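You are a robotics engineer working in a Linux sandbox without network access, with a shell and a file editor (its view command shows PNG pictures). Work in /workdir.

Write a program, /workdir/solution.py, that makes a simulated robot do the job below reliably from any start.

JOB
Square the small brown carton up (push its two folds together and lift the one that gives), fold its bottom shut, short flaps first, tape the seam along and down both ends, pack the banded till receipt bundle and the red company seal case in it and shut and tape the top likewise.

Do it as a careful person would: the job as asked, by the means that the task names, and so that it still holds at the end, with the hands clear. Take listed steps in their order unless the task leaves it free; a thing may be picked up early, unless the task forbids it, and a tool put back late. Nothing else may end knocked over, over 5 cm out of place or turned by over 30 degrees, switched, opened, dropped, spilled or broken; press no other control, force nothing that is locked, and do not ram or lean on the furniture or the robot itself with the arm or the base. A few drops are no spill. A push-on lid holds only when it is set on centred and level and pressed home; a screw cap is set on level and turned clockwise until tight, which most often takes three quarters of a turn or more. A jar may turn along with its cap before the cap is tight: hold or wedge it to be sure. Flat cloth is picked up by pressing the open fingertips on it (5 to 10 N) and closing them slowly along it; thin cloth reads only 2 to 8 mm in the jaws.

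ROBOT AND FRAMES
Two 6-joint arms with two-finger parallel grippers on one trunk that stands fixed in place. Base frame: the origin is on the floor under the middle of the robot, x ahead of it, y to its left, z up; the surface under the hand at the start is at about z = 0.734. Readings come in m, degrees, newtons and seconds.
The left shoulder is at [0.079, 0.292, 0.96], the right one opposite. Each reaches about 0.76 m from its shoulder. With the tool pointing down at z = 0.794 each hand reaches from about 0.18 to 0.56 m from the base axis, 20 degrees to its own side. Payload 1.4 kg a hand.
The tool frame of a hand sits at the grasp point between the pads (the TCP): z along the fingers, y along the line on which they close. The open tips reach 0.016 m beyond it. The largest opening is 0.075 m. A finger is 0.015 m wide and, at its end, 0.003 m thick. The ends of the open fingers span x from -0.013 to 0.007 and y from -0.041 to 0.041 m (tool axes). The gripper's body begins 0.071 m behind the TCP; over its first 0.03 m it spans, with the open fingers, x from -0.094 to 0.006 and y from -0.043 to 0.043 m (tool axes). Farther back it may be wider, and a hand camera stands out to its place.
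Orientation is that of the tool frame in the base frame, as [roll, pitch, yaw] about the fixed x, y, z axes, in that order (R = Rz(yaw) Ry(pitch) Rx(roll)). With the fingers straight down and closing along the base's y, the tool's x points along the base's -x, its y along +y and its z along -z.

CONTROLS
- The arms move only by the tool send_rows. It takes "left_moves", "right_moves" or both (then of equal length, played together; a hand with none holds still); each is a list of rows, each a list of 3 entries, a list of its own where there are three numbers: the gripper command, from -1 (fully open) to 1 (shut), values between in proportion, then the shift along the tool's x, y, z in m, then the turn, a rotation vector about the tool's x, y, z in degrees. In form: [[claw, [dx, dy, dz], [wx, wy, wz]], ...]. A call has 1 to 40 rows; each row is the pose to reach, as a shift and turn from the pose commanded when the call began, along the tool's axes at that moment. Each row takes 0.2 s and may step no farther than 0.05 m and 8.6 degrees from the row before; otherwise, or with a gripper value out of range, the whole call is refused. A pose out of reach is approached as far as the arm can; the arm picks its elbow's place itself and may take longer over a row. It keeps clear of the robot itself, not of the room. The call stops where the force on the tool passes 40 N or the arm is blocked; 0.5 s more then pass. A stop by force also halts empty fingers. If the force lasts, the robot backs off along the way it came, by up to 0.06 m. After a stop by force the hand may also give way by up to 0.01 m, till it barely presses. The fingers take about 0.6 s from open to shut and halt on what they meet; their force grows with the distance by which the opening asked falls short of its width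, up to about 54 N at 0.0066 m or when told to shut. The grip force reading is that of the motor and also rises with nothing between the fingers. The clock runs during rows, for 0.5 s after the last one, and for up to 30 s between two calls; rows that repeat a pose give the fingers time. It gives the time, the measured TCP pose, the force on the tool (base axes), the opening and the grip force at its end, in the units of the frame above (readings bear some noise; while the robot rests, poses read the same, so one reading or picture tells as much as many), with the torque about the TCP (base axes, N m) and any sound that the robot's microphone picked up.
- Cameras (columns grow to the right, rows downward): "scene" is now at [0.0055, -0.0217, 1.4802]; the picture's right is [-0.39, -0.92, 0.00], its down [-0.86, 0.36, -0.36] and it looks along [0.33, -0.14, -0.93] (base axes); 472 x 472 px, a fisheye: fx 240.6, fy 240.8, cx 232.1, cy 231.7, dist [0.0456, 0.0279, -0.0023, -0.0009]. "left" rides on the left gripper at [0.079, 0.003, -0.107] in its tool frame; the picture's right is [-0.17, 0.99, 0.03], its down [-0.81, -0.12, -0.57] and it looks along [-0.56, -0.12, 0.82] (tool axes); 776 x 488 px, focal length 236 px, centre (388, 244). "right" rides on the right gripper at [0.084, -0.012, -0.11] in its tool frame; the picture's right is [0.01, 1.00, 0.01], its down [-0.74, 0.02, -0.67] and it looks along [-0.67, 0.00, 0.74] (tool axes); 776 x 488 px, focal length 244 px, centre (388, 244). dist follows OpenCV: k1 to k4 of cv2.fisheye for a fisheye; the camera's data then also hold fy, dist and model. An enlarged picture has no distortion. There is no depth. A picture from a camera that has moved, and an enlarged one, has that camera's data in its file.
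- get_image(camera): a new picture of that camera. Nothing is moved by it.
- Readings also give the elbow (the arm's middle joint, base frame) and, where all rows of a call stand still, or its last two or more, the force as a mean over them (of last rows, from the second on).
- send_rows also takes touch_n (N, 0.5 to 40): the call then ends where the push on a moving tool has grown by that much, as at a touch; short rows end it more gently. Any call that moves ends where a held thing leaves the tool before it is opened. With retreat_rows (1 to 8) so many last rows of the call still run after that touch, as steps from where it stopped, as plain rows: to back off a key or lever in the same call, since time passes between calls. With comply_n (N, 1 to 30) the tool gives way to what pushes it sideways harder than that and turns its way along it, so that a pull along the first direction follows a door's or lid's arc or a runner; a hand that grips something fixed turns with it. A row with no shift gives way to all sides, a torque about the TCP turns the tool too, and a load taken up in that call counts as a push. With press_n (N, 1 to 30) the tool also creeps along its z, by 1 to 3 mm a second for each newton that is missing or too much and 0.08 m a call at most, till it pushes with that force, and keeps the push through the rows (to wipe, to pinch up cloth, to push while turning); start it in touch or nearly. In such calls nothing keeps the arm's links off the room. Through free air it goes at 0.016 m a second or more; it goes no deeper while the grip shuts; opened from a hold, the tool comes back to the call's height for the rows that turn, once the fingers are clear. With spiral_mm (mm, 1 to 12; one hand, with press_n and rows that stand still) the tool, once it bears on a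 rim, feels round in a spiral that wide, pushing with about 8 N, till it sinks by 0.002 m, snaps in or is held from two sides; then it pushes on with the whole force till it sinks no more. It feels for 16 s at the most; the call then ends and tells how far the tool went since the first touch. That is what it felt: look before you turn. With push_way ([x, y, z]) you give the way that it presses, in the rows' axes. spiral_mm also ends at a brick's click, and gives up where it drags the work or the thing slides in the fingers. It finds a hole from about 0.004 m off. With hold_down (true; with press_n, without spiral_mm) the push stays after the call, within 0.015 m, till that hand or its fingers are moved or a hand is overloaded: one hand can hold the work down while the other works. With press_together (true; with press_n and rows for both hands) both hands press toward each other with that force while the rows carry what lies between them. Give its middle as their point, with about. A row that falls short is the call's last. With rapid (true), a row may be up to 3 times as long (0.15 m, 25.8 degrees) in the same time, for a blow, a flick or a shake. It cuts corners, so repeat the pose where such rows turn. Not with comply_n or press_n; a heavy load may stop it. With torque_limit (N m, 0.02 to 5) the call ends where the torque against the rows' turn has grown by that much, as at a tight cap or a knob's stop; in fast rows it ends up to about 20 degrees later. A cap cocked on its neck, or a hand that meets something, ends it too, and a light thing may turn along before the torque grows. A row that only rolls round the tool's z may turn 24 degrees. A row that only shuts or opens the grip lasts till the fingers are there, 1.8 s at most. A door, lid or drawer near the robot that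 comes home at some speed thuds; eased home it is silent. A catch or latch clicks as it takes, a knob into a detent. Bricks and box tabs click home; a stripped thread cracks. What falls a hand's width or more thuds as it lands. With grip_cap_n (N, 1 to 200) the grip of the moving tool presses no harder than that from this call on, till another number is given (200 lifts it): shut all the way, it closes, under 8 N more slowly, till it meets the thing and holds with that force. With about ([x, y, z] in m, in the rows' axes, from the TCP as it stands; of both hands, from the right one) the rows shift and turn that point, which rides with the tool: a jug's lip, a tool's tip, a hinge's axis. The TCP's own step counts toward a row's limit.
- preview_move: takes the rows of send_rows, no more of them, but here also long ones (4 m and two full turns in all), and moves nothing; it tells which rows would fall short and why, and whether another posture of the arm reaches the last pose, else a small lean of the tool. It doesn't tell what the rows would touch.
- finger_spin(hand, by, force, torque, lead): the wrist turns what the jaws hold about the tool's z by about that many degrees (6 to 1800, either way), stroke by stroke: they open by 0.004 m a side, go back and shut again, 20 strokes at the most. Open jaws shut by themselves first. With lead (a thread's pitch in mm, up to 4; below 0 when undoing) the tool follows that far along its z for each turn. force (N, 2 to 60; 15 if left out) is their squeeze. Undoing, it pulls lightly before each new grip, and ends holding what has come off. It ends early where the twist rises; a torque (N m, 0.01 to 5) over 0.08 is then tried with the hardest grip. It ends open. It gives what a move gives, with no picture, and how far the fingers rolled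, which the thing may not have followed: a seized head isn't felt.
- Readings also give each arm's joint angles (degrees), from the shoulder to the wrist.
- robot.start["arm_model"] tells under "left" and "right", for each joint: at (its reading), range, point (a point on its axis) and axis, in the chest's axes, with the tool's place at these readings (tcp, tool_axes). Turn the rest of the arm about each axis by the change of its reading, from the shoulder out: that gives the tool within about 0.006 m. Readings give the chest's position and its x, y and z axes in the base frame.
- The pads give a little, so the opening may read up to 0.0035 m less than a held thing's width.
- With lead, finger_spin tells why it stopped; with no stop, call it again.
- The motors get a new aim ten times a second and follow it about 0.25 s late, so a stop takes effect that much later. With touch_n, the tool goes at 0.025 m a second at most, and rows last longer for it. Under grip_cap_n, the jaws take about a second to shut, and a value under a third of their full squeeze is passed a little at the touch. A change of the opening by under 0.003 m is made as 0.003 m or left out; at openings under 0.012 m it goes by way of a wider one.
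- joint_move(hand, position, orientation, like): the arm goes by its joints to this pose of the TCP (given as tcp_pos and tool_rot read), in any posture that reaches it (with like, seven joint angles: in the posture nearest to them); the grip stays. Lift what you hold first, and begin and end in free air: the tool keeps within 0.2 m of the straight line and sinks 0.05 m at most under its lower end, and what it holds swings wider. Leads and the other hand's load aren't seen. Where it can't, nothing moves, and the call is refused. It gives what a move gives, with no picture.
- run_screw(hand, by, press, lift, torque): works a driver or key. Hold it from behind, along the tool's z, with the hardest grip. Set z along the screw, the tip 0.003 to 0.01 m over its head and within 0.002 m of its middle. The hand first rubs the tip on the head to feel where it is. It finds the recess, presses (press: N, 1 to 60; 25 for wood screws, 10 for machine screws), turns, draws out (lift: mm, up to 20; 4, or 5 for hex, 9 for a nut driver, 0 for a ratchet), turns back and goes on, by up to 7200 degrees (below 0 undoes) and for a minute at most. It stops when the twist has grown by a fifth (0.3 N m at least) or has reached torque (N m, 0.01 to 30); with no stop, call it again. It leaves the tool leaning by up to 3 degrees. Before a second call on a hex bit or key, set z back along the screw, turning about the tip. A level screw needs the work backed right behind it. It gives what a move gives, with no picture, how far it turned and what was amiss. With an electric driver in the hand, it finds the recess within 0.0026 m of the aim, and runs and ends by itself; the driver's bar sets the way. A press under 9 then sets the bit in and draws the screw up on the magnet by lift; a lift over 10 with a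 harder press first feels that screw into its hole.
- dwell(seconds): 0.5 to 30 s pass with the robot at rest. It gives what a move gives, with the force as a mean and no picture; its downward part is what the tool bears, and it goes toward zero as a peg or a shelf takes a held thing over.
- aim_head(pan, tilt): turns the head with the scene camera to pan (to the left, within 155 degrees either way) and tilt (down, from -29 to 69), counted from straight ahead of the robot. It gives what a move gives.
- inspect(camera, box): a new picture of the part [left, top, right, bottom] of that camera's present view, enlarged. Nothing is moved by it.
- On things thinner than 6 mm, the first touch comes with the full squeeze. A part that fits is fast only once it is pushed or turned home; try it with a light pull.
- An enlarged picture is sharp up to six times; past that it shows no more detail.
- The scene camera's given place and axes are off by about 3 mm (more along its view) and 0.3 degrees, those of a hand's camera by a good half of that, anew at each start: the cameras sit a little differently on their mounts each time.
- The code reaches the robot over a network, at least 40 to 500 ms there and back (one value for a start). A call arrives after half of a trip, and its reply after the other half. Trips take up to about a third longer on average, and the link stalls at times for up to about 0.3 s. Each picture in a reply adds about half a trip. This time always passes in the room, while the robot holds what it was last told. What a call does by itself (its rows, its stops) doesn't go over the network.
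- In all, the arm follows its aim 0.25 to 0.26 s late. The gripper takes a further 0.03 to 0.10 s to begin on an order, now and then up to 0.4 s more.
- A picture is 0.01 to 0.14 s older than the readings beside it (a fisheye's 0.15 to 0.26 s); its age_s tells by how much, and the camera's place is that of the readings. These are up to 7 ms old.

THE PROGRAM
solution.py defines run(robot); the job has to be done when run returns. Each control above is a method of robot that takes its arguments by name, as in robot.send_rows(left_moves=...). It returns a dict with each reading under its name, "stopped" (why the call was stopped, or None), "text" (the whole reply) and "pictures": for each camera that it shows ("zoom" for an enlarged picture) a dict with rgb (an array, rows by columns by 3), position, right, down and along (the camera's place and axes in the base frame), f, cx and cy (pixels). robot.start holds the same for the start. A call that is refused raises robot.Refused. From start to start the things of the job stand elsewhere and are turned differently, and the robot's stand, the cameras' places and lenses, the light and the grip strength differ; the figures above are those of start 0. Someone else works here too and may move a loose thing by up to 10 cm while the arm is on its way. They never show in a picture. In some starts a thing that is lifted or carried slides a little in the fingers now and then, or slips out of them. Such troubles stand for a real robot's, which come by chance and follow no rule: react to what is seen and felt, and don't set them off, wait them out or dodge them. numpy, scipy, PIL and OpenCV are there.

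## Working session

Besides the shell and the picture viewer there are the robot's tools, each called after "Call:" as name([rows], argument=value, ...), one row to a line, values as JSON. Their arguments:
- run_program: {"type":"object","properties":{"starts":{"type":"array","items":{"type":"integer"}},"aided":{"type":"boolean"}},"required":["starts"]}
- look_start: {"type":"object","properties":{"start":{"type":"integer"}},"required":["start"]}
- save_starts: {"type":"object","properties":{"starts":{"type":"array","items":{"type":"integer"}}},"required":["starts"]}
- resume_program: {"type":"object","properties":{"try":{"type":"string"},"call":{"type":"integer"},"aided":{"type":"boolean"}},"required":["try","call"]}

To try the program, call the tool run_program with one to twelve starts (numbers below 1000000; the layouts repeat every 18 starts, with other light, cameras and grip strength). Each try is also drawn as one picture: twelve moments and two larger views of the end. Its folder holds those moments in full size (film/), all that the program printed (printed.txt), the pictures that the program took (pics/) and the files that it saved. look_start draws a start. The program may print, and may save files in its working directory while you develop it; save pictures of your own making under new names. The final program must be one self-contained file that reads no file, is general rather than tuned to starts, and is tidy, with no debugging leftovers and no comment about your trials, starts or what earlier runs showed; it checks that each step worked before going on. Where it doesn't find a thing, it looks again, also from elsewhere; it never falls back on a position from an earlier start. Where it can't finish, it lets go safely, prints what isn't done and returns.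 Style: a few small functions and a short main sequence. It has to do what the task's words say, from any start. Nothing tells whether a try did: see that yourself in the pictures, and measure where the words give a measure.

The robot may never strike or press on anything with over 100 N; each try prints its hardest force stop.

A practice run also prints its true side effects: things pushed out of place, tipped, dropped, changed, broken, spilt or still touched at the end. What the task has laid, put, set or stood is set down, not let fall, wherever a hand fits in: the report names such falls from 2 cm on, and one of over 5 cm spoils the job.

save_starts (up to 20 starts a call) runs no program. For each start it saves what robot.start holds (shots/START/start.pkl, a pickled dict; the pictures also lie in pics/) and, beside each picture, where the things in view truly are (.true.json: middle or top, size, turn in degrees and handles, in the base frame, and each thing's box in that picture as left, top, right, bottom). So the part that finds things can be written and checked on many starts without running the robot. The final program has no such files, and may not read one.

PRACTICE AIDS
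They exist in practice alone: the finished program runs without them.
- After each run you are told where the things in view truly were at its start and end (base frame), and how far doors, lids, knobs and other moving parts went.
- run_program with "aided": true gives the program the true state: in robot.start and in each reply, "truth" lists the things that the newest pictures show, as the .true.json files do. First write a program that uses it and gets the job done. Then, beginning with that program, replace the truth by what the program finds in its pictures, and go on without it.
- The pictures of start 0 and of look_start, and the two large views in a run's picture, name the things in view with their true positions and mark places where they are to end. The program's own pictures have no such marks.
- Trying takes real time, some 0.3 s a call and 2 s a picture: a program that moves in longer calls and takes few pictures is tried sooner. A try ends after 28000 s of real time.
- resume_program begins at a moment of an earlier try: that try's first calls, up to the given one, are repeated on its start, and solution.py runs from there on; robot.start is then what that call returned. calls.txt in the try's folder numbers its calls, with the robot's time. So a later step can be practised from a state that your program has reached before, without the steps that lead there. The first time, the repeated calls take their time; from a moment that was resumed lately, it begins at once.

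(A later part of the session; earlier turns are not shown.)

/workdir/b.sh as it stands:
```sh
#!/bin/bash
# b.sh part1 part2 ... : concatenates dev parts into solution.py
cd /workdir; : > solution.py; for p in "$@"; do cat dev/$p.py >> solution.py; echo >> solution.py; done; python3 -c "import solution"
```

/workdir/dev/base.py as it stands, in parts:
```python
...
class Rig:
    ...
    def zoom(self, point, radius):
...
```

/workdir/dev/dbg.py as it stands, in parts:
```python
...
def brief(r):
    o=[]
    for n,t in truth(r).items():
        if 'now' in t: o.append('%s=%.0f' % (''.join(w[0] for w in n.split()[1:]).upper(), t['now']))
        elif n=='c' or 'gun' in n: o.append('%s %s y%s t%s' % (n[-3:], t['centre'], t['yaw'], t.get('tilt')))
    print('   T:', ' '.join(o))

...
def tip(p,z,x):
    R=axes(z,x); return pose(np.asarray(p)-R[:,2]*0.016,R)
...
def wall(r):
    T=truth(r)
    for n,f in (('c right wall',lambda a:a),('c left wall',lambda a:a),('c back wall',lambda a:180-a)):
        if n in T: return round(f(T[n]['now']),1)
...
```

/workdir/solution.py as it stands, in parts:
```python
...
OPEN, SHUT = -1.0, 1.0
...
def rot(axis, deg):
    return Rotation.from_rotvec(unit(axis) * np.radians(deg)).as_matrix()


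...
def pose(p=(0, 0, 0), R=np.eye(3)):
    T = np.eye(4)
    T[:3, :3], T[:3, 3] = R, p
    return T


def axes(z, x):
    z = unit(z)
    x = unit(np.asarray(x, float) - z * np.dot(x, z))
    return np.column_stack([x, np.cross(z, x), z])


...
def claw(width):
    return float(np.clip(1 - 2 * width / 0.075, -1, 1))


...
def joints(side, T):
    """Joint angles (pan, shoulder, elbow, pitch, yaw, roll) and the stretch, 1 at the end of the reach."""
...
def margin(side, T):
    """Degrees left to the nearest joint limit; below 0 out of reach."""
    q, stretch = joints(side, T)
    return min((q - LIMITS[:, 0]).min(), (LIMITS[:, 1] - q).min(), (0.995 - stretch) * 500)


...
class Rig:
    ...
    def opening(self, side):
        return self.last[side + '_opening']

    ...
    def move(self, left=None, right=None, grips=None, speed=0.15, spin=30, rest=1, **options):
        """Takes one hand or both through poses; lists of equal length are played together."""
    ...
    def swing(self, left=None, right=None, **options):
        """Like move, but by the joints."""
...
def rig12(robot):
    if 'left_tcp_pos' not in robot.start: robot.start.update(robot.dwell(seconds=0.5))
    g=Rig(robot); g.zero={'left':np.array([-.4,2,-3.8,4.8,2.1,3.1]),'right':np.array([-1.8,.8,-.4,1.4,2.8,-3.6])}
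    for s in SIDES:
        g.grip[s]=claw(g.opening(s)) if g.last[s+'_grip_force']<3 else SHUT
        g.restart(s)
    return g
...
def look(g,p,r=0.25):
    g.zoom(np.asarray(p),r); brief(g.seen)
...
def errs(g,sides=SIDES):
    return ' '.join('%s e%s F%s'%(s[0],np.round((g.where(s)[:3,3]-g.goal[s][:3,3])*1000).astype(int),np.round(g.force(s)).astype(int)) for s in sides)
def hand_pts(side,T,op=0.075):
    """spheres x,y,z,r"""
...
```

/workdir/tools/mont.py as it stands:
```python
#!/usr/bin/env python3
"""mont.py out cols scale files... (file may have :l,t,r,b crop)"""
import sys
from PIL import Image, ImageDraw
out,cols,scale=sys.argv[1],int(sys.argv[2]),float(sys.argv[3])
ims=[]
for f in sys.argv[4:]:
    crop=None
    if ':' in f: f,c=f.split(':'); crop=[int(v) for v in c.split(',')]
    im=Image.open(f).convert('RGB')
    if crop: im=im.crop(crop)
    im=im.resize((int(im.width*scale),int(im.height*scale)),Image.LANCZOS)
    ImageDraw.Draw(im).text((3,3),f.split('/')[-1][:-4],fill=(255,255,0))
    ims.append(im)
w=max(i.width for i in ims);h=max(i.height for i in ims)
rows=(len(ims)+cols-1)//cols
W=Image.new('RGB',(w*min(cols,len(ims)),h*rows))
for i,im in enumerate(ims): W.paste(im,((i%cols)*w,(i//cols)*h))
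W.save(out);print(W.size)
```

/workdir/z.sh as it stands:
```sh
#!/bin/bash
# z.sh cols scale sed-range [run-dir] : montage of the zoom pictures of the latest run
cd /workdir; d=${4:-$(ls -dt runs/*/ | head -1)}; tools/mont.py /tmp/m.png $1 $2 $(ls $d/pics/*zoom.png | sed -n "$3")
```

View /tmp/m.png

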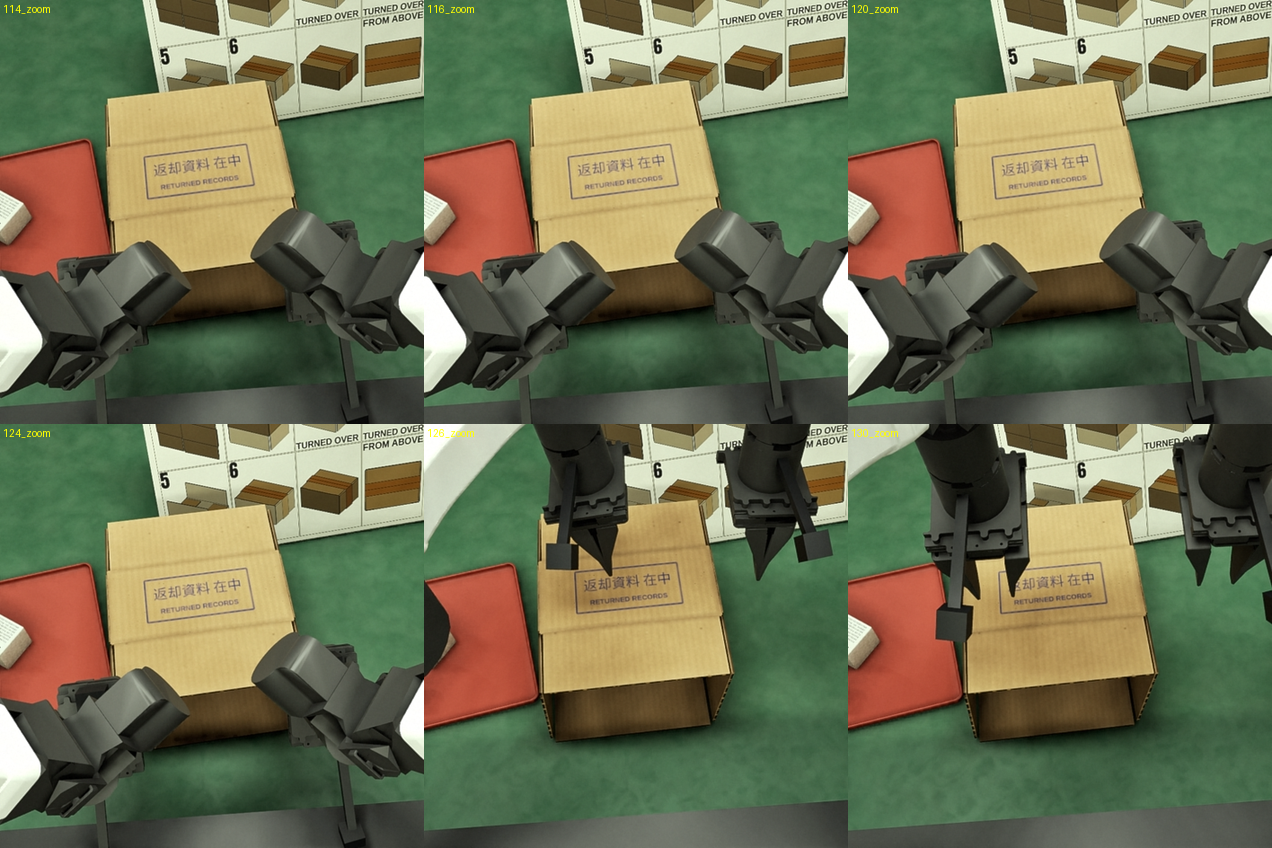

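```bash
cd /workdir && cat > dev/e7.py <<'E'
z0=0.736
def HP(t,back=0,up=0,beta=50,c0=np.array([.412,.023]),c1=np.array([.38,-.06]),y0=-85,y1=-90,sg=1):
    u=rot(Z,y0+(y1-y0)*t)@X; v=np.cross(Z,u); R=rot(-u,90*t); a=np.radians(90*t)
    c=np.array([*(c0+(c1-c0)*t),z0+0.079*np.cos(a)+0.126*np.sin(a)+up])
    b=np.radians(beta); d=v*np.cos(b)-u*np.sin(b)
    return pose(c+R@(-v*(0.108+back)+Z*0.077),R@axes(d,sg*np.cross(d,Z)))
def run(robot):
    g=rig12(robot); c=[.38,0,.85]
    g.move(grips=dict(right=claw(.04)))
    g.swing(right=HP(0,0.05,0.1))
    g.move(right=[HP(0,0.05),HP(0)],speed=0.08); look(g,c)
    g.move(grips=dict(right=SHUT),rest=3); print(errs(g),g.opening('right')); look(g,c)
    for a,b in ((0,.33),(.33,.66),(.66,1)):
        g.move(right=[HP(t,0,0.0) for t in np.linspace(a,b,5)],speed=0.08); print(errs(g)); look(g,c)
    g.move(right=HP(1,0,0.04),speed=0.04); look(g,c)
    g.move(right=HP(1,0,0),speed=0.04); look(g,c)
    g.move(grips=dict(right=claw(.03)),rest=3)
    g.move(right=HP(1,0.06),speed=0.06); look(g,c)
E
./b.sh base dbg e7; python3 - <<'E'
from solution import *
for beta in (40,50,60):
  for sg in (1,-1):
    H=[HP(t,b,0,beta,sg=sg) for t,b in ((0,.05),(0,0),(.5,0),(1,0),(1,.06))]
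    print(beta,sg,[round(margin('right',h)) for h in H],[np.round(joints('right',h)[0]) for h in H[::3]],hand_pts('right',H[0])[:-6,0].min())
E
```

```text
40 1 [-30, -25, 50, 28, 12] [array([  78.,   48.,  160., -118.,  -33.,  -90.]), array([ 23.,  31.,  71.,  60.,  36., -61.])] 0.09090194596819862
40 -1 [-42, -30, 9, 10, 10] [array([  56.,   53.,  167., -130.,  -11.,   90.]), array([ 14.,  29.,  86.,  53.,  39., 108.])] 0.10893724077707542
50 1 [-36, -29, 45, 37, 23] [array([  72.,   50.,  164., -124.,  -17.,  -90.]), array([ 20.,  28.,  80.,  51.,  46., -61.])] 0.10059849487308548
50 -1 [-39, -27, 10, 10, 10] [array([  47.,   52.,  166., -127.,    8.,   90.]), array([ 12.,  29.,  93.,  45.,  49., 108.])] 0.11581614074640126
60 1 [-41, -31, 41, 32, 32] [array([  65.,   53.,  166., -129.,    0.,  -90.]), array([ 17.,  25.,  88.,  41.,  56., -59.])] 0.11243909093768542
60 -1 [-34, -22, 9, 8, 8] [array([  40.,   49.,  162., -122.,   25.,   90.]), array([ 11.,  30.,  98.,  34.,  58., 110.])] 0.12691195565806027
```

```bash
cd /workdir && python3 - <<'E'
s=open('dev/e7.py').read()
s=s.replace("sg=1):","sg=1,al=35):").replace("""    return pose(c+R@(-v*(0.108+back)+Z*0.077),R@axes(d,sg*np.cross(d,Z)))""","""    F=rot(-u,al*(1-t))
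    return pose(c+R@(-v*(0.108+back)+Z*0.077),R@F@axes(d,sg*np.cross(d,Z)))""")
open('dev/e7.py','w').write(s)
E
./b.sh base dbg e7; python3 - <<'E'
from solution import *
for al in (30,45,60):
 for beta in (20,35,50):
  for sg in (1,-1):
    H=[HP(t,b,0,beta,sg=sg,al=al) for t,b in ((0,.04),(0,0),(.5,0),(1,0),(1,.06))]
    print(al,beta,sg,[round(margin('right',h)) for h in H],[np.round(joints('right',h)[0]) for h in H[::3]],hand_pts('right',H[0])[:-6,0].min().round(3))
E
```

```text
30 20 1 [32, 34, 47, 8, -15] [array([ 78.,  11., 143., -24., -43., -49.]), array([ 30.,  42.,  48.,  80.,  17., -59.])] 0.107
30 20 -1 [-3, 2, 0, 7, 3] [array([ 66.,   3., 161., -40., -33., 121.]), array([ 20.,  32.,  72.,  69.,  19., 111.])] 0.126
30 35 1 [20, 23, 60, 23, 6] [array([ 74.,   7., 155., -45., -27., -59.]), array([ 25.,  33.,  66.,  65.,  31., -61.])] 0.112
30 35 -1 [5, 8, 4, 10, 10] [array([ 55.,  11., 166., -62., -10., 113.]), array([ 15.,  29.,  83.,  57.,  34., 108.])] 0.137
30 50 1 [11, 16, 57, 37, 23] [array([ 66.,   8., 164., -63.,  -6., -64.]), array([ 20.,  28.,  80.,  51.,  46., -61.])] 0.123
30 50 -1 [9, 11, 5, 10, 10] [array([ 44.,  22., 166., -79.,  14., 109.]), array([ 12.,  29.,  93.,  45.,  49., 108.])] 0.145
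45 20 1 [40, 43, 38, 8, -15] [array([ 73.,   6., 135.,  -1., -29., -41.]), array([ 30.,  42.,  48.,  80.,  17., -59.])] 0.132
45 20 -1 [-11, -5, -1, 7, 3] [array([ 61.,  -4., 153., -14., -21., 129.]), array([ 20.,  32.,  72.,  69.,  19., 111.])] 0.149
45 35 1 [27, 31, 51, 23, 6] [array([ 68.,  -1., 148., -20., -15., -49.]), array([ 25.,  33.,  66.,  65.,  31., -61.])] 0.134
45 35 -1 [-3, 1, 3, 10, 10] [array([ 51.,   0., 160., -35.,  -1., 121.]), array([ 15.,  29.,  83.,  57.,  34., 108.])] 0.16
45 50 1 [17, 23, 56, 37, 23] [array([ 61.,  -2., 158., -39.,   3., -54.]), array([ 20.,  28.,  80.,  51.,  46., -61.])] 0.138
45 50 -1 [1, 4, 3, 10, 10] [array([ 42.,  13., 162., -56.,  20., 117.]), array([ 12.,  29.,  93.,  45.,  49., 108.])] 0.167
60 20 1 [49, 54, 29, 8, -15] [array([ 67.,   7., 126.,  15., -15., -38.]), array([ 30.,  42.,  48.,  80.,  17., -59.])] 0.158
60 20 -1 [-14, -9, -1, 7, 3] [array([ 55.,  -3., 143.,   5.,  -8., 132.]), array([ 20.,  32.,  72.,  69.,  19., 111.])] 0.179
60 35 1 [36, 42, 42, 23, 6] [array([ 62.,  -1., 139.,  -2.,  -2., -43.]), array([ 25.,  33.,  66.,  65.,  31., -61.])] 0.156
60 35 -1 [-8, -4, 2, 10, 10] [array([ 47.,  -2., 152., -14.,   9., 126.]), array([ 15.,  29.,  83.,  57.,  34., 108.])] 0.186
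60 50 1 [26, 32, 53, 37, 23] [array([ 55.,  -4., 149., -20.,  14., -47.]), array([ 20.,  28.,  80.,  51.,  46., -61.])] 0.159
60 50 -1 [-6, -2, 2, 10, 10] [array([ 40.,   8., 157., -36.,  26., 124.]), array([ 12.,  29.,  93.,  45.,  49., 108.])] 0.197
```

```bash
cd /workdir && sed -i 's/al=35/al=45/; s/HP(0,0.05,0.1)/HP(0,0.04,0.1)/; s/\[HP(0,0.05),HP(0)\]/[HP(0,0.04),HP(0)]/; s/claw(.04)/claw(.06)/' dev/e7.py && ./b.sh base dbg e7
```

```text
(no output)
```

Call:
resume_program(try="013_start12", call=79, aided=true)

```text
start 12: the program ran to its end; ended at 342 s after 22 calls; force stops 0; side effects: none; picture: runs/019_start12/film.png
truly, at the start (base frame, m): small brown carton middle [0.396, 0.0, 0.738], turned -90.0 degrees; banded till receipt bundle middle [0.459, 0.316, 0.761], turned 58.0 degrees; small brown carton inside top [0.352, 0.0, 0.815], turned -90.0 degrees; red company seal case middle [0.366, 0.337, 0.755], turned 81.0 degrees; red tape gun middle [0.381, -0.451, 0.765], turned 17.0 degrees; small brown carton right wall middle [0.397, -0.18, 0.741], turned to 2.0 degrees (shut 90.0, open 0.0); small brown carton right bottom flap middle [0.312, -0.18, 0.741], turned to -0.0 degrees (shut 90.0, open 0.0); small brown carton right top flap middle [0.482, -0.18, 0.741], turned to -0.0 degrees (shut 90.0, open 0.0); small brown carton back wall middle [0.397, -0.15, 0.747], turned to 178.0 degrees (shut 90.0, open 0.0); small brown carton back bottom flap middle [0.308, -0.15, 0.747], turned to 0.0 degrees (shut 90.0, open 0.0); small brown carton back top flap middle [0.486, -0.149, 0.747], turned to 0.0 degrees (shut 90.0, open 0.0); outgoing goods tray middle [0.437, 0.282, 0.742], turned 104.0 degrees
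truly, at the end (base frame, m): small brown carton middle [0.315, -0.007, 0.863], turned -90.0 degrees; banded till receipt bundle middle [0.462, 0.329, 0.761], turned 56.0 degrees; small brown carton inside top [0.392, -0.006, 0.907], turned -90.0 degrees; red company seal case middle [0.37, 0.353, 0.755], turned 80.0 degrees; small brown carton back bottom flap middle [0.466, -0.053, 0.951], turned to -7.2 degrees (shut 90.0, open 0.0); outgoing goods tray middle [0.439, 0.296, 0.742], turned 101.0 degrees; small brown carton right bottom flap middle [0.388, -0.137, 0.948], turned to -0.1 degrees (shut 90.0, open 0.0); small brown carton back wall middle [0.461, -0.053, 0.863], turned to 108.5 degrees (shut 90.0, open 0.0); small brown carton front bottom flap middle [0.316, -0.007, 0.952], turned to 1.2 degrees (shut 90.0, open 0.0); small brown carton left bottom flap middle [0.388, 0.077, 0.948], turned to 0.5 degrees (shut 90.0, open 0.0); small brown carton right wall middle [0.389, -0.137, 0.863], turned to 71.5 degrees (shut 90.0, open 0.0); small brown carton left wall middle [0.388, 0.077, 0.863], turned to 71.5 degrees (shut 90.0, open 0.0); small brown carton left top flap middle [0.388, 0.078, 0.778], turned to -1.4 degrees (shut 90.0, open 0.0); small brown carton back top flap middle [0.461, -0.053, 0.774], turned to 0.0 degrees (shut 90.0, open 0.0); small brown carton right top flap middle [0.388, -0.136, 0.778], turned to 0.4 degrees (shut 90.0, open 0.0); small brown carton front top flap middle [0.316, -0.007, 0.774], turned to 1.7 degrees (shut 90.0, open 0.0)
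truly, parts that move: small brown carton right wall turns from 90 (shut) to 0 (open) degrees: 2 at the start, 2 to 95.3 on the way, 71.5 at the end; small brown carton right bottom flap turns from 90 (shut) to 0 (open) degrees: -0 at the start, -0.1 to -0 on the way, -0.1 at the end; small brown carton right top flap turns from 90 (shut) to 0 (open) degrees: -0 at the start, -0.1 to 0.4 on the way, 0.4 at the end; small brown carton back wall turns from 90 (shut) to 0 (open) degrees: 178 at the start, 84.7 to 178 on the way, 108.5 at the end; small brown carton back bottom flap turns from 90 (shut) to 0 (open) degrees: 0 at the start, -34.8 to 1.5 on the way, -7.2 at the end; small brown carton back top flap turns from 90 (shut) to 0 (open) degrees: 0 at the start, 0 to 0.1 on the way, 0 at the end; small brown carton left wall turns from 90 (shut) to 0 (open) degrees: 88.9 at the start, 61.2 to 95.3 on the way, 71.5 at the end; small brown carton left top flap turns from 90 (shut) to 0 (open) degrees: 1.3 at the start, -1.8 to 1.3 on the way, -1.4 at the end
   T: c [0.418, 0.024, 0.738] y-86.0 t0 BBF=2 BW=91 RBF=-0 LBF=0 FBF=0 RW=89 LW=89 LTF=1 BTF=0 RTF=-0 FTF=0
l e[0 0 0] F[ 1 -1  0] r e[17 21 43] F[-3  1  4] 0.0028
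   T: c [0.427, 0.027, 0.738] y-86.0 t0 BBF=-35 BW=85 LBF=0 RBF=-0 LW=95 LTF=1 FBF=1 RW=95 BTF=0 RTF=-0 FTF=0
l e[0 0 0] F[1 0 0] r e[12  6 17] F[-6 -3 -3]
   T: c [0.38, 0.027, 0.785] y-89.0 t23 BBF=-32 BW=104 RBF=-0 LBF=0 RW=76 LW=76 FBF=1 BTF=0 LTF=1 RTF=-0 FTF=6
l e[0 0 0] F[ 0  0 -1] r e[14  5 14] F[-5 -2 -3]
   T: c [0.384, 0.028, 0.821] y-90.0 t40 BBF=-30 BW=116 RBF=-0 RW=64 LBF=0 FBF=1 LW=64 BTF=0 LTF=0 RTF=-0 FTF=5
l e[0 0 0] F[0 0 0] r e[32  7 48] F[-7 -2  4]
   T: c [0.411, 0.023, 0.84] y-90.0 t59 BBF=-19 BW=119 RBF=-0 RW=61 LBF=0 FBF=1 LW=61 BTF=0 RTF=0 LTF=-2 FTF=9
   T: c [0.342, 0.005, 0.864] y-89.0 t76 BBF=-12 RBF=-0 BW=118 RW=62 LBF=0 FBF=1 LW=62 BTF=0 RTF=0 LTF=-1 FTF=2
   T: c [0.317, -0.007, 0.863] y-89.0 t90 BBF=1 RBF=-0 BW=108 LBF=0 FBF=1 RW=72 LW=72 BTF=0 RTF=0 LTF=-1 FTF=2
   T: c [0.315, -0.007, 0.863] y-90.0 t90 BBF=-7 RBF=-0 BW=108 FBF=1 LBF=0 RW=72 LW=72 LTF=-1 BTF=0 RTF=0 FTF=2
```

```bash
cd /workdir && ./z.sh 4 0.8 '2,9p'
```

```text
(1508, 754)
```

View /tmp/m.png

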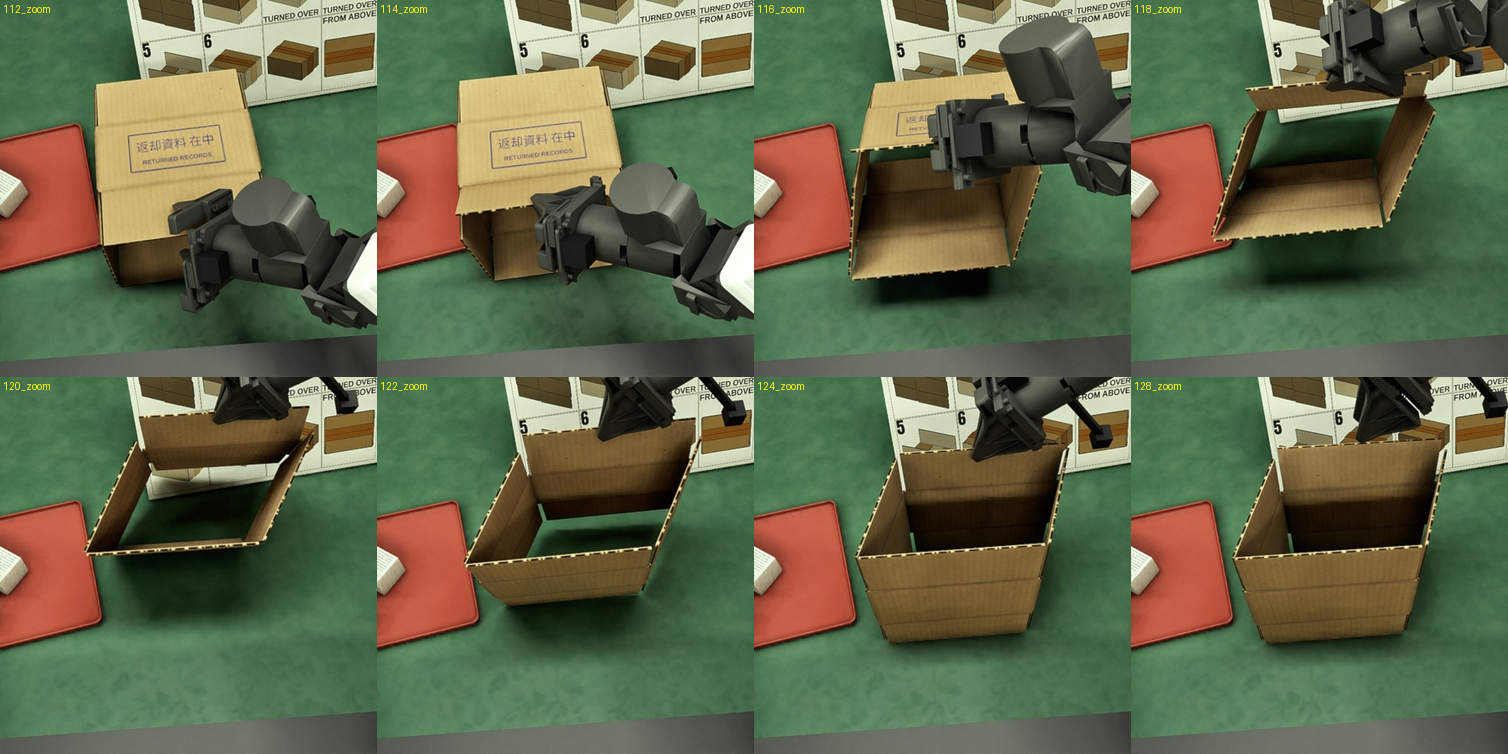

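```bash
cd /workdir && tail -3 runs/019_start12/calls.txt
cat > dev/e8.py <<'E'
z0=0.736
def lean(p,n,d,tilt):
    z=n*np.sin(np.radians(tilt))+d*np.cos(np.radians(tilt)); x=np.cross(n,d)
    return tip(p,z,x*np.sign(x@np.cross(Y,d)))
def run(robot):
    g=rig12(robot); c1=np.array([.388,-.03,.863]); u=-Y
    def both(seq,**k):
        return g.move([h[0] for h in seq],[h[1] for h in seq],**k)
    def flap(a,r=0.055,up=0):
        t=np.interp(a,[0,140],[35,15]); a=np.radians(a)
        return [lean(c1+Z*(up+0.047+r*np.cos(a))-sg*u*(0.107-r*np.sin(a)),sg*u,-Z,t) for sg in (1,-1)]
    g.move(grips=dict(left=SHUT,right=SHUT))
    g.swing(*flap(-40,up=0.08)); both([flap(-40)]); a0=-30; look(g,c1)
    for a1 in (45,90,120,140,155):
        both([flap(a) for a in np.linspace(a0,a1,12)],speed=0.06); print(a1,errs(g)); look(g,c1)
        a0=a1-80
        both([flap(a) for a in np.linspace(a1,a0,8)],speed=0.08); look(g,c1)
E
./b.sh base dbg e8
```

```text
99 339.8 s send_rows
100 341.6 s send_rows
101 341.6 s inspect
```

Call:
resume_program(try="019_start12", call=100, aided=true)

```text
start 12: the program ran to its end; ended at 381 s after 29 calls; force stops 1, the hardest at 49 N; side effects: returns front bottom is still touched; returns back bottom is still touched; picture: runs/020_start12/film.png
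truly, at the start (base frame, m): small brown carton middle [0.396, 0.0, 0.738], turned -90.0 degrees; banded till receipt bundle middle [0.459, 0.316, 0.761], turned 58.0 degrees; small brown carton inside top [0.352, 0.0, 0.815], turned -90.0 degrees; red company seal case middle [0.366, 0.337, 0.755], turned 81.0 degrees; red tape gun middle [0.381, -0.451, 0.765], turned 17.0 degrees; small brown carton right wall middle [0.397, -0.18, 0.741], turned to 2.0 degrees (shut 90.0, open 0.0); small brown carton right bottom flap middle [0.312, -0.18, 0.741], turned to -0.0 degrees (shut 90.0, open 0.0); small brown carton right top flap middle [0.482, -0.18, 0.741], turned to -0.0 degrees (shut 90.0, open 0.0); small brown carton back wall middle [0.397, -0.15, 0.747], turned to 178.0 degrees (shut 90.0, open 0.0); small brown carton back bottom flap middle [0.308, -0.15, 0.747], turned to 0.0 degrees (shut 90.0, open 0.0); small brown carton back top flap middle [0.486, -0.149, 0.747], turned to 0.0 degrees (shut 90.0, open 0.0); outgoing goods tray middle [0.437, 0.282, 0.742], turned 104.0 degrees
truly, at the end (base frame, m): small brown carton middle [0.339, -0.081, 0.863], turned 0.0 degrees; banded till receipt bundle middle [0.462, 0.329, 0.761], turned 56.0 degrees; small brown carton inside top [0.339, -0.006, 0.909], turned 0.0 degrees; red company seal case middle [0.37, 0.353, 0.755], turned 80.0 degrees; small brown carton front bottom flap middle [0.339, -0.082, 0.952], turned to 1.4 degrees (shut 90.0, open 0.0); small brown carton back bottom flap middle [0.45, 0.026, 0.953], turned to -6.7 degrees (shut 90.0, open 0.0); small brown carton back wall middle [0.45, 0.023, 0.865], turned to 137.4 degrees (shut 90.0, open 0.0); small brown carton left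 bottom flap middle [0.288, -0.028, 0.949], turned to -0.4 degrees (shut 90.0, open 0.0); small brown carton right bottom flap middle [0.5, -0.032, 0.949], turned to 1.3 degrees (shut 90.0, open 0.0); small brown carton left wall middle [0.288, -0.027, 0.864], turned to 42.6 degrees (shut 90.0, open 0.0); small brown carton right wall middle [0.501, -0.031, 0.864], turned to 42.6 degrees (shut 90.0, open 0.0); small brown carton back top flap middle [0.45, 0.026, 0.776], turned to -1.2 degrees (shut 90.0, open 0.0); small brown carton front top flap middle [0.339, -0.079, 0.774], turned to 0.9 degrees (shut 90.0, open 0.0); small brown carton left top flap middle [0.288, -0.025, 0.779], turned to -1.3 degrees (shut 90.0, open 0.0); small brown carton right top flap middle [0.5, -0.03, 0.779], turned to 0.4 degrees (shut 90.0, open 0.0); carton leaflet middle [0.698, -0.124, 0.869], turned -82.0 degrees
truly, parts that move: small brown carton right wall turns from 90 (shut) to 0 (open) degrees: 2 at the start, 2 to 95.3 on the way, 42.6 at the end; small brown carton right bottom flap turns from 90 (shut) to 0 (open) degrees: -0 at the start, -0.1 to 9.9 on the way, 1.3 at the end; small brown carton right top flap turns from 90 (shut) to 0 (open) degrees: -0 at the start, -0.1 to 0.4 on the way, 0.4 at the end; small brown carton back wall turns from 90 (shut) to 0 (open) degrees: 178 at the start, 84.7 to 178 on the way, 137.4 at the end; small brown carton back bottom flap turns from 90 (shut) to 0 (open) degrees: 0 at the start, -34.8 to 1.5 on the way, -6.7 at the end; small brown carton back top flap turns from 90 (shut) to 0 (open) degrees: 0 at the start, -1.2 to 0.1 on the way, -1.2 at the end; small brown carton left wall turns from 90 (shut) to 0 (open) degrees: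 88.9 at the start, 28.7 to 95.3 on the way, 42.6 at the end; small brown carton left top flap turns from 90 (shut) to 0 (open) degrees: 1.3 at the start, -1.8 to 1.3 on the way, -1.3 at the end
   T: c [0.315, -0.007, 0.863] y-90.0 t90 RBF=-0 LBF=0 LW=72 RW=72 FBF=1 BBF=-7 BW=108 LTF=-1 RTF=0 FTF=2 BTF=0
45 l e[ 2  4 -1] F[-9  7 -2] r e[ 0 -5 -1] F[-8 -6 -2]
   T: c [0.3, 0.005, 0.863] y-60.0 t90 RBF=5 LBF=2 BBF=-7 FBF=-2 RW=38 LW=38 BW=142 RTF=0 LTF=-1 BTF=0 FTF=1
   T: c [0.293, -0.026, 0.863] y-58.0 t90 RBF=2 LBF=1 RW=64 LW=64 BBF=-7 BW=116 FBF=-1 LTF=-1 RTF=0 BTF=0 FTF=1
90 l e[-2  6  6] F[-2  4  5] r e[ 2 -3  5] F[-1 -4  6]
   T: c [0.313, -0.008, 0.863] y-43.0 t90 RBF=10 LBF=1 FBF=-1 BBF=-8 RW=29 LW=29 BW=151 LTF=-1 RTF=0 FTF=0 BTF=-0
   T: c [0.315, -0.035, 0.863] y-44.0 t89 LBF=1 RBF=1 BBF=-8 FBF=-1 LW=53 RW=53 BW=127 LTF=-1 RTF=0 BTF=-0 FTF=0
120 l e[-1 -3 31] F[ 1  5 14] r e[ 2  3 19] F[ 4 -2 14]
   T: c [0.32, -0.023, 0.863] y-36.0 t90 LBF=1 FBF=-0 RBF=6 LW=29 RW=29 BBF=-7 BW=151 RTF=0 LTF=-1 BTF=-0 FTF=-0
   T: c [0.336, -0.067, 0.868] y-27.0 t93 FBF=0 LBF=1 BBF=-7 RBF=1 LW=46 BW=134 RW=46 FTF=0 LTF=-1 RTF=0 BTF=-0
140 l e[  4 -15  36] F[ 3  0 18] r e[ 4 14 32] F[ 2  0 17]
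   T: c [0.339, -0.063, 0.863] y-12.0 t90 FBF=2 BBF=-8 LBF=0 BW=145 LW=35 RBF=1 RW=35 FTF=-0 BTF=-0 LTF=-1 RTF=0
   T: c [0.342, -0.081, 0.863] y-6.0 t90 FBF=2 BBF=-7 BW=135 LBF=0 RBF=1 LW=45 RW=45 FTF=-0 BTF=-0 LTF=-1 RTF=0
   !! stopped in row 13 (right hand): the force on the tool passed its limit at 49 N (the readings are from after the stop); the commanded pose is now the measured one
155 l e[0 0 0] F[0 0 0] r e[0 0 0] F[-1  0  1]
   T: c [0.342, -0.079, 0.863] y-4.0 t90 FBF=2 BBF=-10 BW=136 LBF=0 LW=44 RBF=1 RW=44 FTF=0 BTF=-1 LTF=-1 RTF=0
   T: c [0.339, -0.082, 0.863] y0.0 t89 FBF=1 BBF=-7 BW=137 LBF=-0 RBF=1 LW=43 RW=43 BTF=-1 FTF=1 LTF=-1 RTF=0
```

```bash
cd /workdir && cat > z.sh <<'E'
#!/bin/bash
# z.sh cols scale lastN [run-dir] : montage of the last N zoom pictures of the latest run
cd /workdir; d=${4:-$(ls -dt runs/*/ | head -1)}; tools/mont.py /tmp/m.png $1 $2 $(ls -v $d/pics/*zoom.png | tail -n $3)
E
./z.sh 4 0.7 11
```

```text
(1320, 990)
```

View /tmp/m.png

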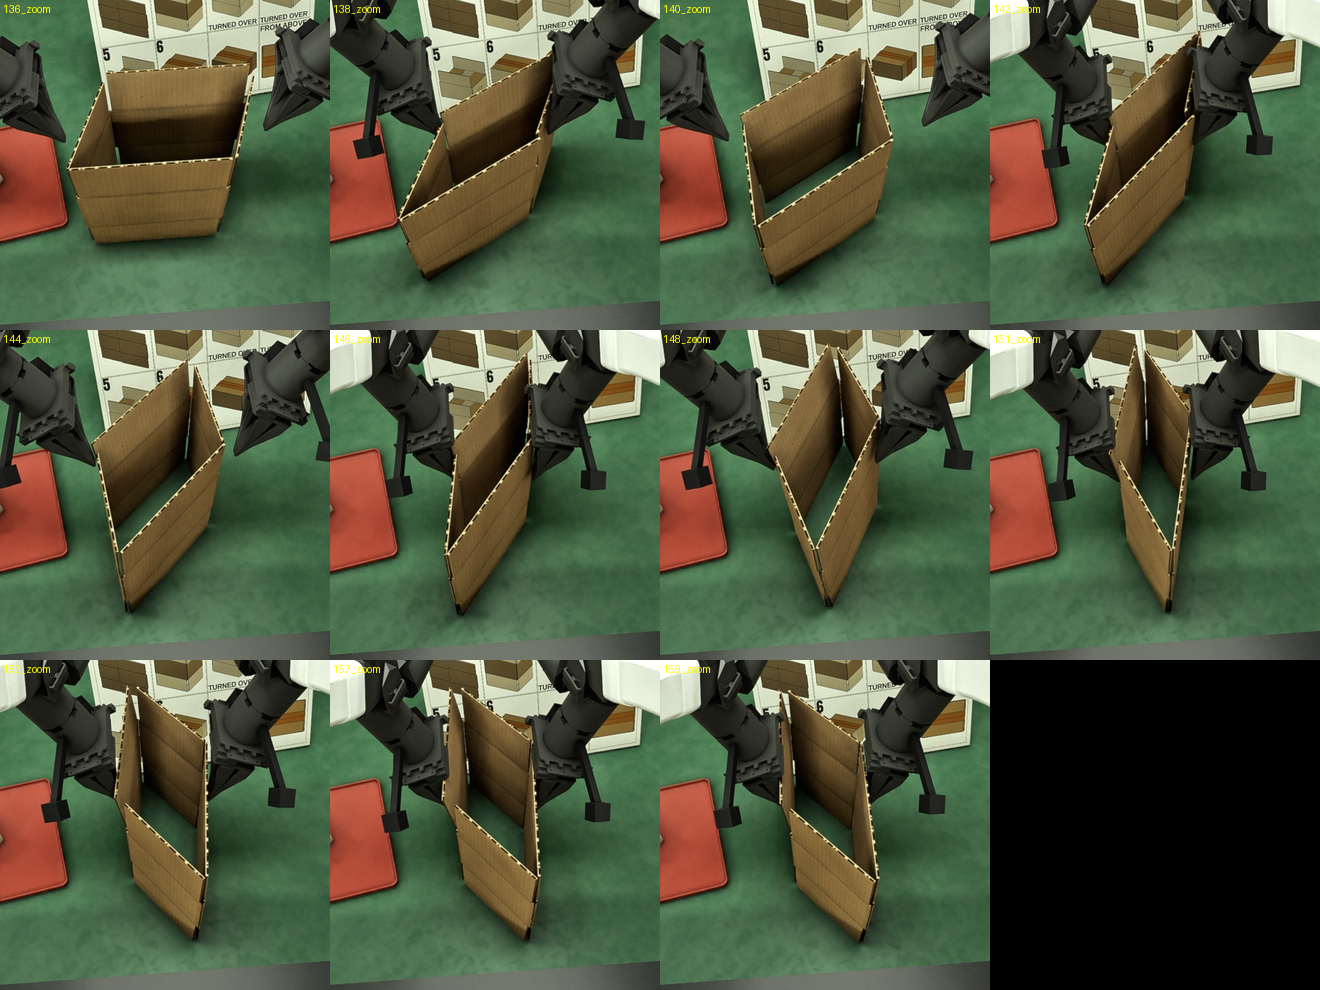

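```bash
cd /workdir && cat > dev/e8.py <<'E'
z0=0.736
def lean(p,n,d,tilt,op=0):
    t=np.radians(tilt); z=n*np.sin(t)+d*np.cos(t); x=np.cross(n,d)
    return tip(p+(n*np.cos(t)-d*np.sin(t))*op/2,z,x*np.sign(x@np.cross(Y,d)))
def run(robot):
    g=rig12(robot); c1=np.array([.388,-.03,.863]); u=-Y
    def both(seq,**k):
        return g.move([h[0] for h in seq],[h[1] for h in seq],**k)
    def flap(a,op=0,r=0.055,up=0):
        t=np.interp(a,[0,140],[25,15]); a=np.radians(a)
        return [lean(c1+Z*(up+0.047+r*np.cos(a))-sg*u*(0.107-r*np.sin(a)),sg*u,-Z,t,op) for sg in (1,-1)]
    g.move(grips=dict(left=claw(.04),right=claw(.04)))
    g.swing(*flap(-25,.04,up=0.08)); both([flap(-25,.04)]); look(g,c1)
    both([flap(a,.04) for a in np.linspace(-25,30,8)],speed=0.05); print(errs(g)); look(g,c1)
    both([flap(a,.04) for a in np.linspace(30,70,8)],speed=0.05); print(errs(g)); look(g,c1)
    if wall(g.seen)<70: return
    both([flap(70)],grips=dict(left=SHUT,right=SHUT),speed=0.05); a0=70
    for a1 in (90,120,140,155):
        both([flap(a) for a in np.linspace(a0,a1,12)],speed=0.06); print(a1,errs(g)); look(g,c1)
        a0=a1-75
        both([flap(a) for a in np.linspace(a1,a0,8)],speed=0.08); look(g,c1)
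E
./b.sh base dbg e8; sed -i "s/for n,t in truth(r).items():/for n,t in sorted(truth(r).items()):/; s/if 'now' in t: o.append/if 'now' in t and n in ('c left wall','c back wall') and 'c right wall' in truth(r): continue\n        if 'now' in t: o.append/" dev/dbg.py; ./b.sh base dbg e8
```

```text
(no output)
```

Call:
resume_program(try="019_start12", call=100, aided=true)

```text
start 12: the program ran to its end; ended at 379 s after 28 calls; force stops 0; side effects: returns left bottom is still touched; picture: runs/021_start12/film.png
truly, at the start (base frame, m): small brown carton middle [0.396, 0.0, 0.738], turned -90.0 degrees; banded till receipt bundle middle [0.459, 0.316, 0.761], turned 58.0 degrees; small brown carton inside top [0.352, 0.0, 0.815], turned -90.0 degrees; red company seal case middle [0.366, 0.337, 0.755], turned 81.0 degrees; red tape gun middle [0.381, -0.451, 0.765], turned 17.0 degrees; small brown carton right wall middle [0.397, -0.18, 0.741], turned to 2.0 degrees (shut 90.0, open 0.0); small brown carton right bottom flap middle [0.312, -0.18, 0.741], turned to -0.0 degrees (shut 90.0, open 0.0); small brown carton right top flap middle [0.482, -0.18, 0.741], turned to -0.0 degrees (shut 90.0, open 0.0); small brown carton back wall middle [0.397, -0.15, 0.747], turned to 178.0 degrees (shut 90.0, open 0.0); small brown carton back bottom flap middle [0.308, -0.15, 0.747], turned to 0.0 degrees (shut 90.0, open 0.0); small brown carton back top flap middle [0.486, -0.149, 0.747], turned to 0.0 degrees (shut 90.0, open 0.0); outgoing goods tray middle [0.437, 0.282, 0.742], turned 104.0 degrees
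truly, at the end (base frame, m): small brown carton middle [0.315, -0.119, 0.866], turned -86.0 degrees; banded till receipt bundle middle [0.462, 0.329, 0.761], turned 56.0 degrees; small brown carton inside top [0.392, -0.113, 0.91], turned -86.0 degrees; red company seal case middle [0.37, 0.353, 0.755], turned 80.0 degrees; small brown carton left bottom flap middle [0.386, 0.003, 0.944], turned to -25.9 degrees (shut 90.0, open 0.0); small brown carton front bottom flap middle [0.315, -0.117, 0.955], turned to -0.9 degrees (shut 90.0, open 0.0); small brown carton left wall middle [0.385, -0.015, 0.863], turned to 83.4 degrees (shut 90.0, open 0.0); small brown carton back bottom flap middle [0.477, -0.123, 0.953], turned to -11.9 degrees (shut 90.0, open 0.0); small brown carton back wall middle [0.468, -0.125, 0.865], turned to 96.6 degrees (shut 90.0, open 0.0); small brown carton right bottom flap middle [0.4, -0.212, 0.949], turned to 23.4 degrees (shut 90.0, open 0.0); small brown carton right wall middle [0.399, -0.229, 0.868], turned to 83.4 degrees (shut 90.0, open 0.0); small brown carton left top flap middle [0.384, -0.017, 0.778], turned to -1.1 degrees (shut 90.0, open 0.0); small brown carton front top flap middle [0.313, -0.121, 0.777], turned to -1.2 degrees (shut 90.0, open 0.0); small brown carton back top flap middle [0.466, -0.128, 0.776], turned to 1.7 degrees (shut 90.0, open 0.0); small brown carton right top flap middle [0.398, -0.23, 0.783], turned to 0.4 degrees (shut 90.0, open 0.0); carton leaflet middle [0.698, -0.124, 0.869], turned -82.0 degrees
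truly, parts that move: small brown carton right wall turns from 90 (shut) to 0 (open) degrees: 2 at the start, 2 to 84.2 on the way, 83.4 at the end; small brown carton right bottom flap turns from 90 (shut) to 0 (open) degrees: -0 at the start, -0.1 to 45.9 on the way, 23.4 at the end; small brown carton right top flap turns from 90 (shut) to 0 (open) degrees: -0 at the start, -0 to 0.4 on the way, 0.4 at the end; small brown carton back wall turns from 90 (shut) to 0 (open) degrees: 178 at the start, 95.8 to 178 on the way, 96.6 at the end; small brown carton back bottom flap turns from 90 (shut) to 0 (open) degrees: 0 at the start, -16.2 to 0 on the way, -11.9 at the end; small brown carton back top flap turns from 90 (shut) to 0 (open) degrees: 0 at the start, -0.2 to 6.9 on the way, 1.7 at the end; small brown carton front bottom flap turns from 90 (shut) to 0 (open) degrees: 1.2 at the start, -7.2 to 1.2 on the way, -0.9 at the end; small brown carton left bottom flap turns from 90 (shut) to 0 (open) degrees: 0.5 at the start, -33.4 to 27.8 on the way, -25.9 at the end
   T: c [0.315, -0.007, 0.863] y-90.0 t90 BBF=-7 BTF=0 FBF=1 FTF=1 LBF=0 LTF=-1 RBF=-0 RTF=0 RW=72
l e[ 1 17  3] F[-9 11 -1] r e[  5 -15   2] F[-9 -9 -1]
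   T: c [0.316, -0.007, 0.863] y-89.0 t90 BBF=-7 BTF=0 FBF=-1 FTF=1 LBF=12 LTF=-1 RBF=16 RTF=0 RW=72
l e[ 2 29 19] F[ 1 10 14] r e[  3 -17  12] F[ 2 -6 10]
   T: c [0.315, -0.007, 0.863] y-89.0 t90 BBF=-16 BTF=-0 FBF=-7 FTF=2 LBF=28 LTF=-1 RBF=46 RTF=0 RW=72
90 l e[ 2 -4 48] F[ 2  5 20] r e[ 5 -1  7] F[ 0 -3  6]
   T: c [0.313, -0.112, 0.863] y-83.0 t90 BBF=-16 BTF=0 FBF=-1 FTF=0 LBF=-25 LTF=-1 RBF=32 RTF=0 RW=83
   T: c [0.31, -0.077, 0.877] y-83.0 t92 BBF=-12 BTF=0 FBF=-1 FTF=0 LBF=-19 LTF=-1 RBF=18 RTF=0 RW=82
120 l e[ 5 -4 68] F[-2  7 27] r e[-2  0  4] F[-2  0  4]
   T: c [0.317, -0.108, 0.863] y-83.0 t90 BBF=-15 BTF=5 FBF=-1 FTF=-1 LBF=-26 LTF=-1 RBF=23 RTF=0 RW=83
   T: c [0.313, -0.099, 0.873] y-85.0 t91 BBF=-12 BTF=0 FBF=-1 FTF=-0 LBF=-19 LTF=-1 RBF=23 RTF=0 RW=83
140 l e[ 12 -20  79] F[ 0  5 28] r e[-4  1  1] F[-2  2  4]
   T: c [0.32, -0.115, 0.863] y-84.0 t90 BBF=-13 BTF=7 FBF=-1 FTF=-4 LBF=-30 LTF=-1 RBF=23 RTF=0 RW=84
   T: c [0.313, -0.113, 0.868] y-86.0 t90 BBF=-12 BTF=0 FBF=-1 FTF=-1 LBF=-23 LTF=-1 RBF=23 RTF=0 RW=83
155 l e[ 15 -39  88] F[ 1  2 24] r e[-6  1  0] F[2 3 3]
   T: c [0.321, -0.124, 0.863] y-85.0 t90 BBF=-13 BTF=6 FBF=-1 FTF=-3 LBF=-33 LTF=-1 RBF=23 RTF=0 RW=84
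   T: c [0.315, -0.119, 0.866] y-86.0 t91 BBF=-12 BTF=2 FBF=-1 FTF=-1 LBF=-26 LTF=-1 RBF=23 RTF=0 RW=83
```

```bash
cd /workdir && ./z.sh 4 0.65 11
```

```text
(1224, 918)
```

View /tmp/m.png

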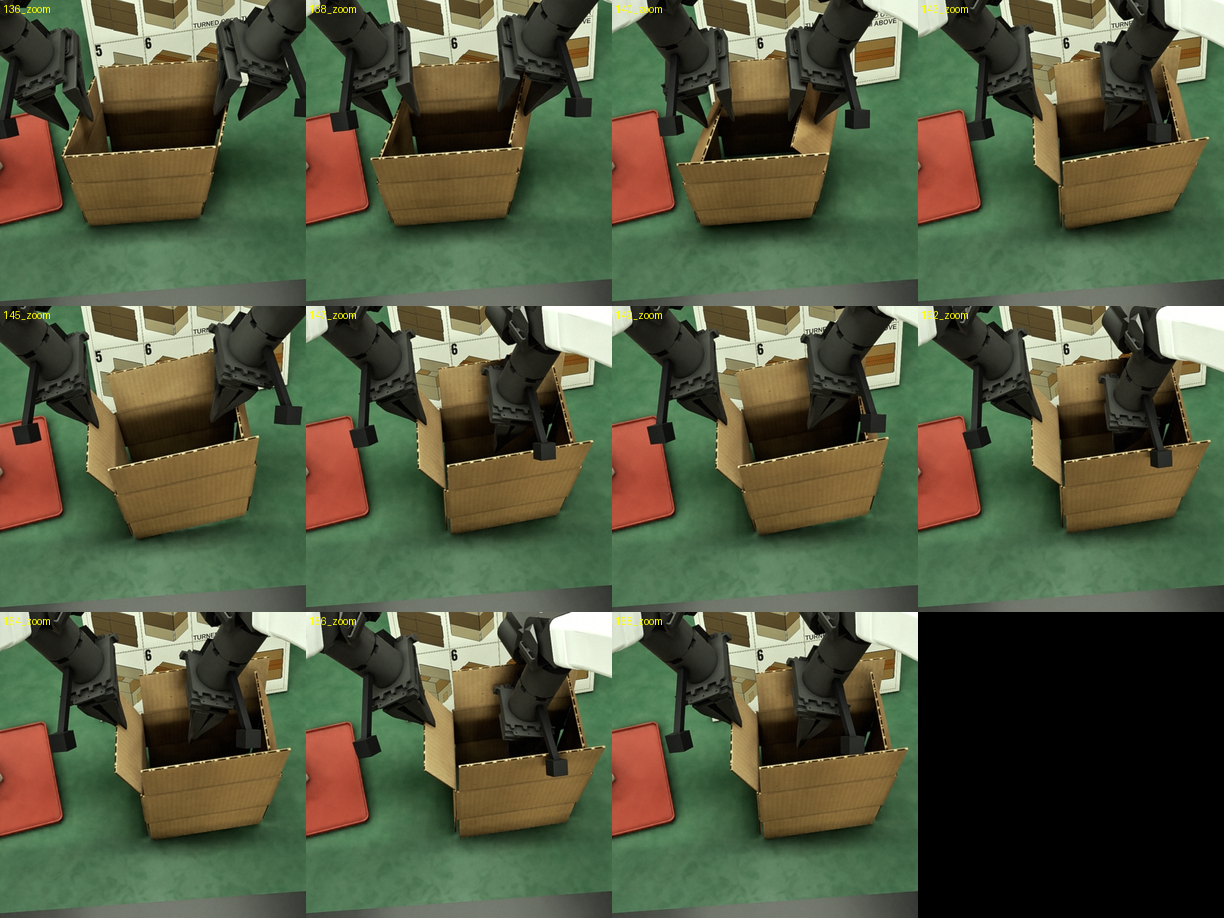

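```bash
cd /workdir && python3 - <<'E'
s=open('dev/e8.py').read()
i=s.index("    g.move(grips=dict(left=claw(.04)")
open('dev/e8.py','w').write(s[:i]+'''    def sq(th,up=0):
        return [pose(c1+Z*(0.11+up)-sg*u*0.107,rot(Z,th-90)@axes(-Z,-X)) for sg in (1,-1)]
    g.move(grips=dict(left=claw(.04),right=claw(.04)))
    g.swing(*sq(72,0.06)); both([sq(72)]); g.move(grips=dict(left=SHUT,right=SHUT),rest=3); look(g,c1)
    for th in (90,140,90):
        both([sq(th)]); print(th,errs(g)); brief(g.last)
    g.move(grips=dict(left=claw(.03),right=claw(.03)),rest=3); look(g,c1)
    if abs(wall(g.seen)-90)>8: return
    op=.03
    both([flap(a,op) for a in np.linspace(-5,30,5)],speed=0.05); print(errs(g)); look(g,c1)
    both([flap(a,op) for a in np.linspace(30,60,5)],speed=0.05); print(errs(g)); look(g,c1)
    a0=60
    for a1 in (90,120,140):
        both([flap(a,op) for a in np.linspace(a0,a1,12)],speed=0.06); print(a1,errs(g)); look(g,c1)
        a0=a1-70
        both([flap(a,op) for a in np.linspace(a1,a0,8)],speed=0.08); look(g,c1)
''')
E
sed -i 's/\[25,15\]/[25,22]/' dev/e8.py; ./b.sh base dbg e8
```

```text
(no output)
```

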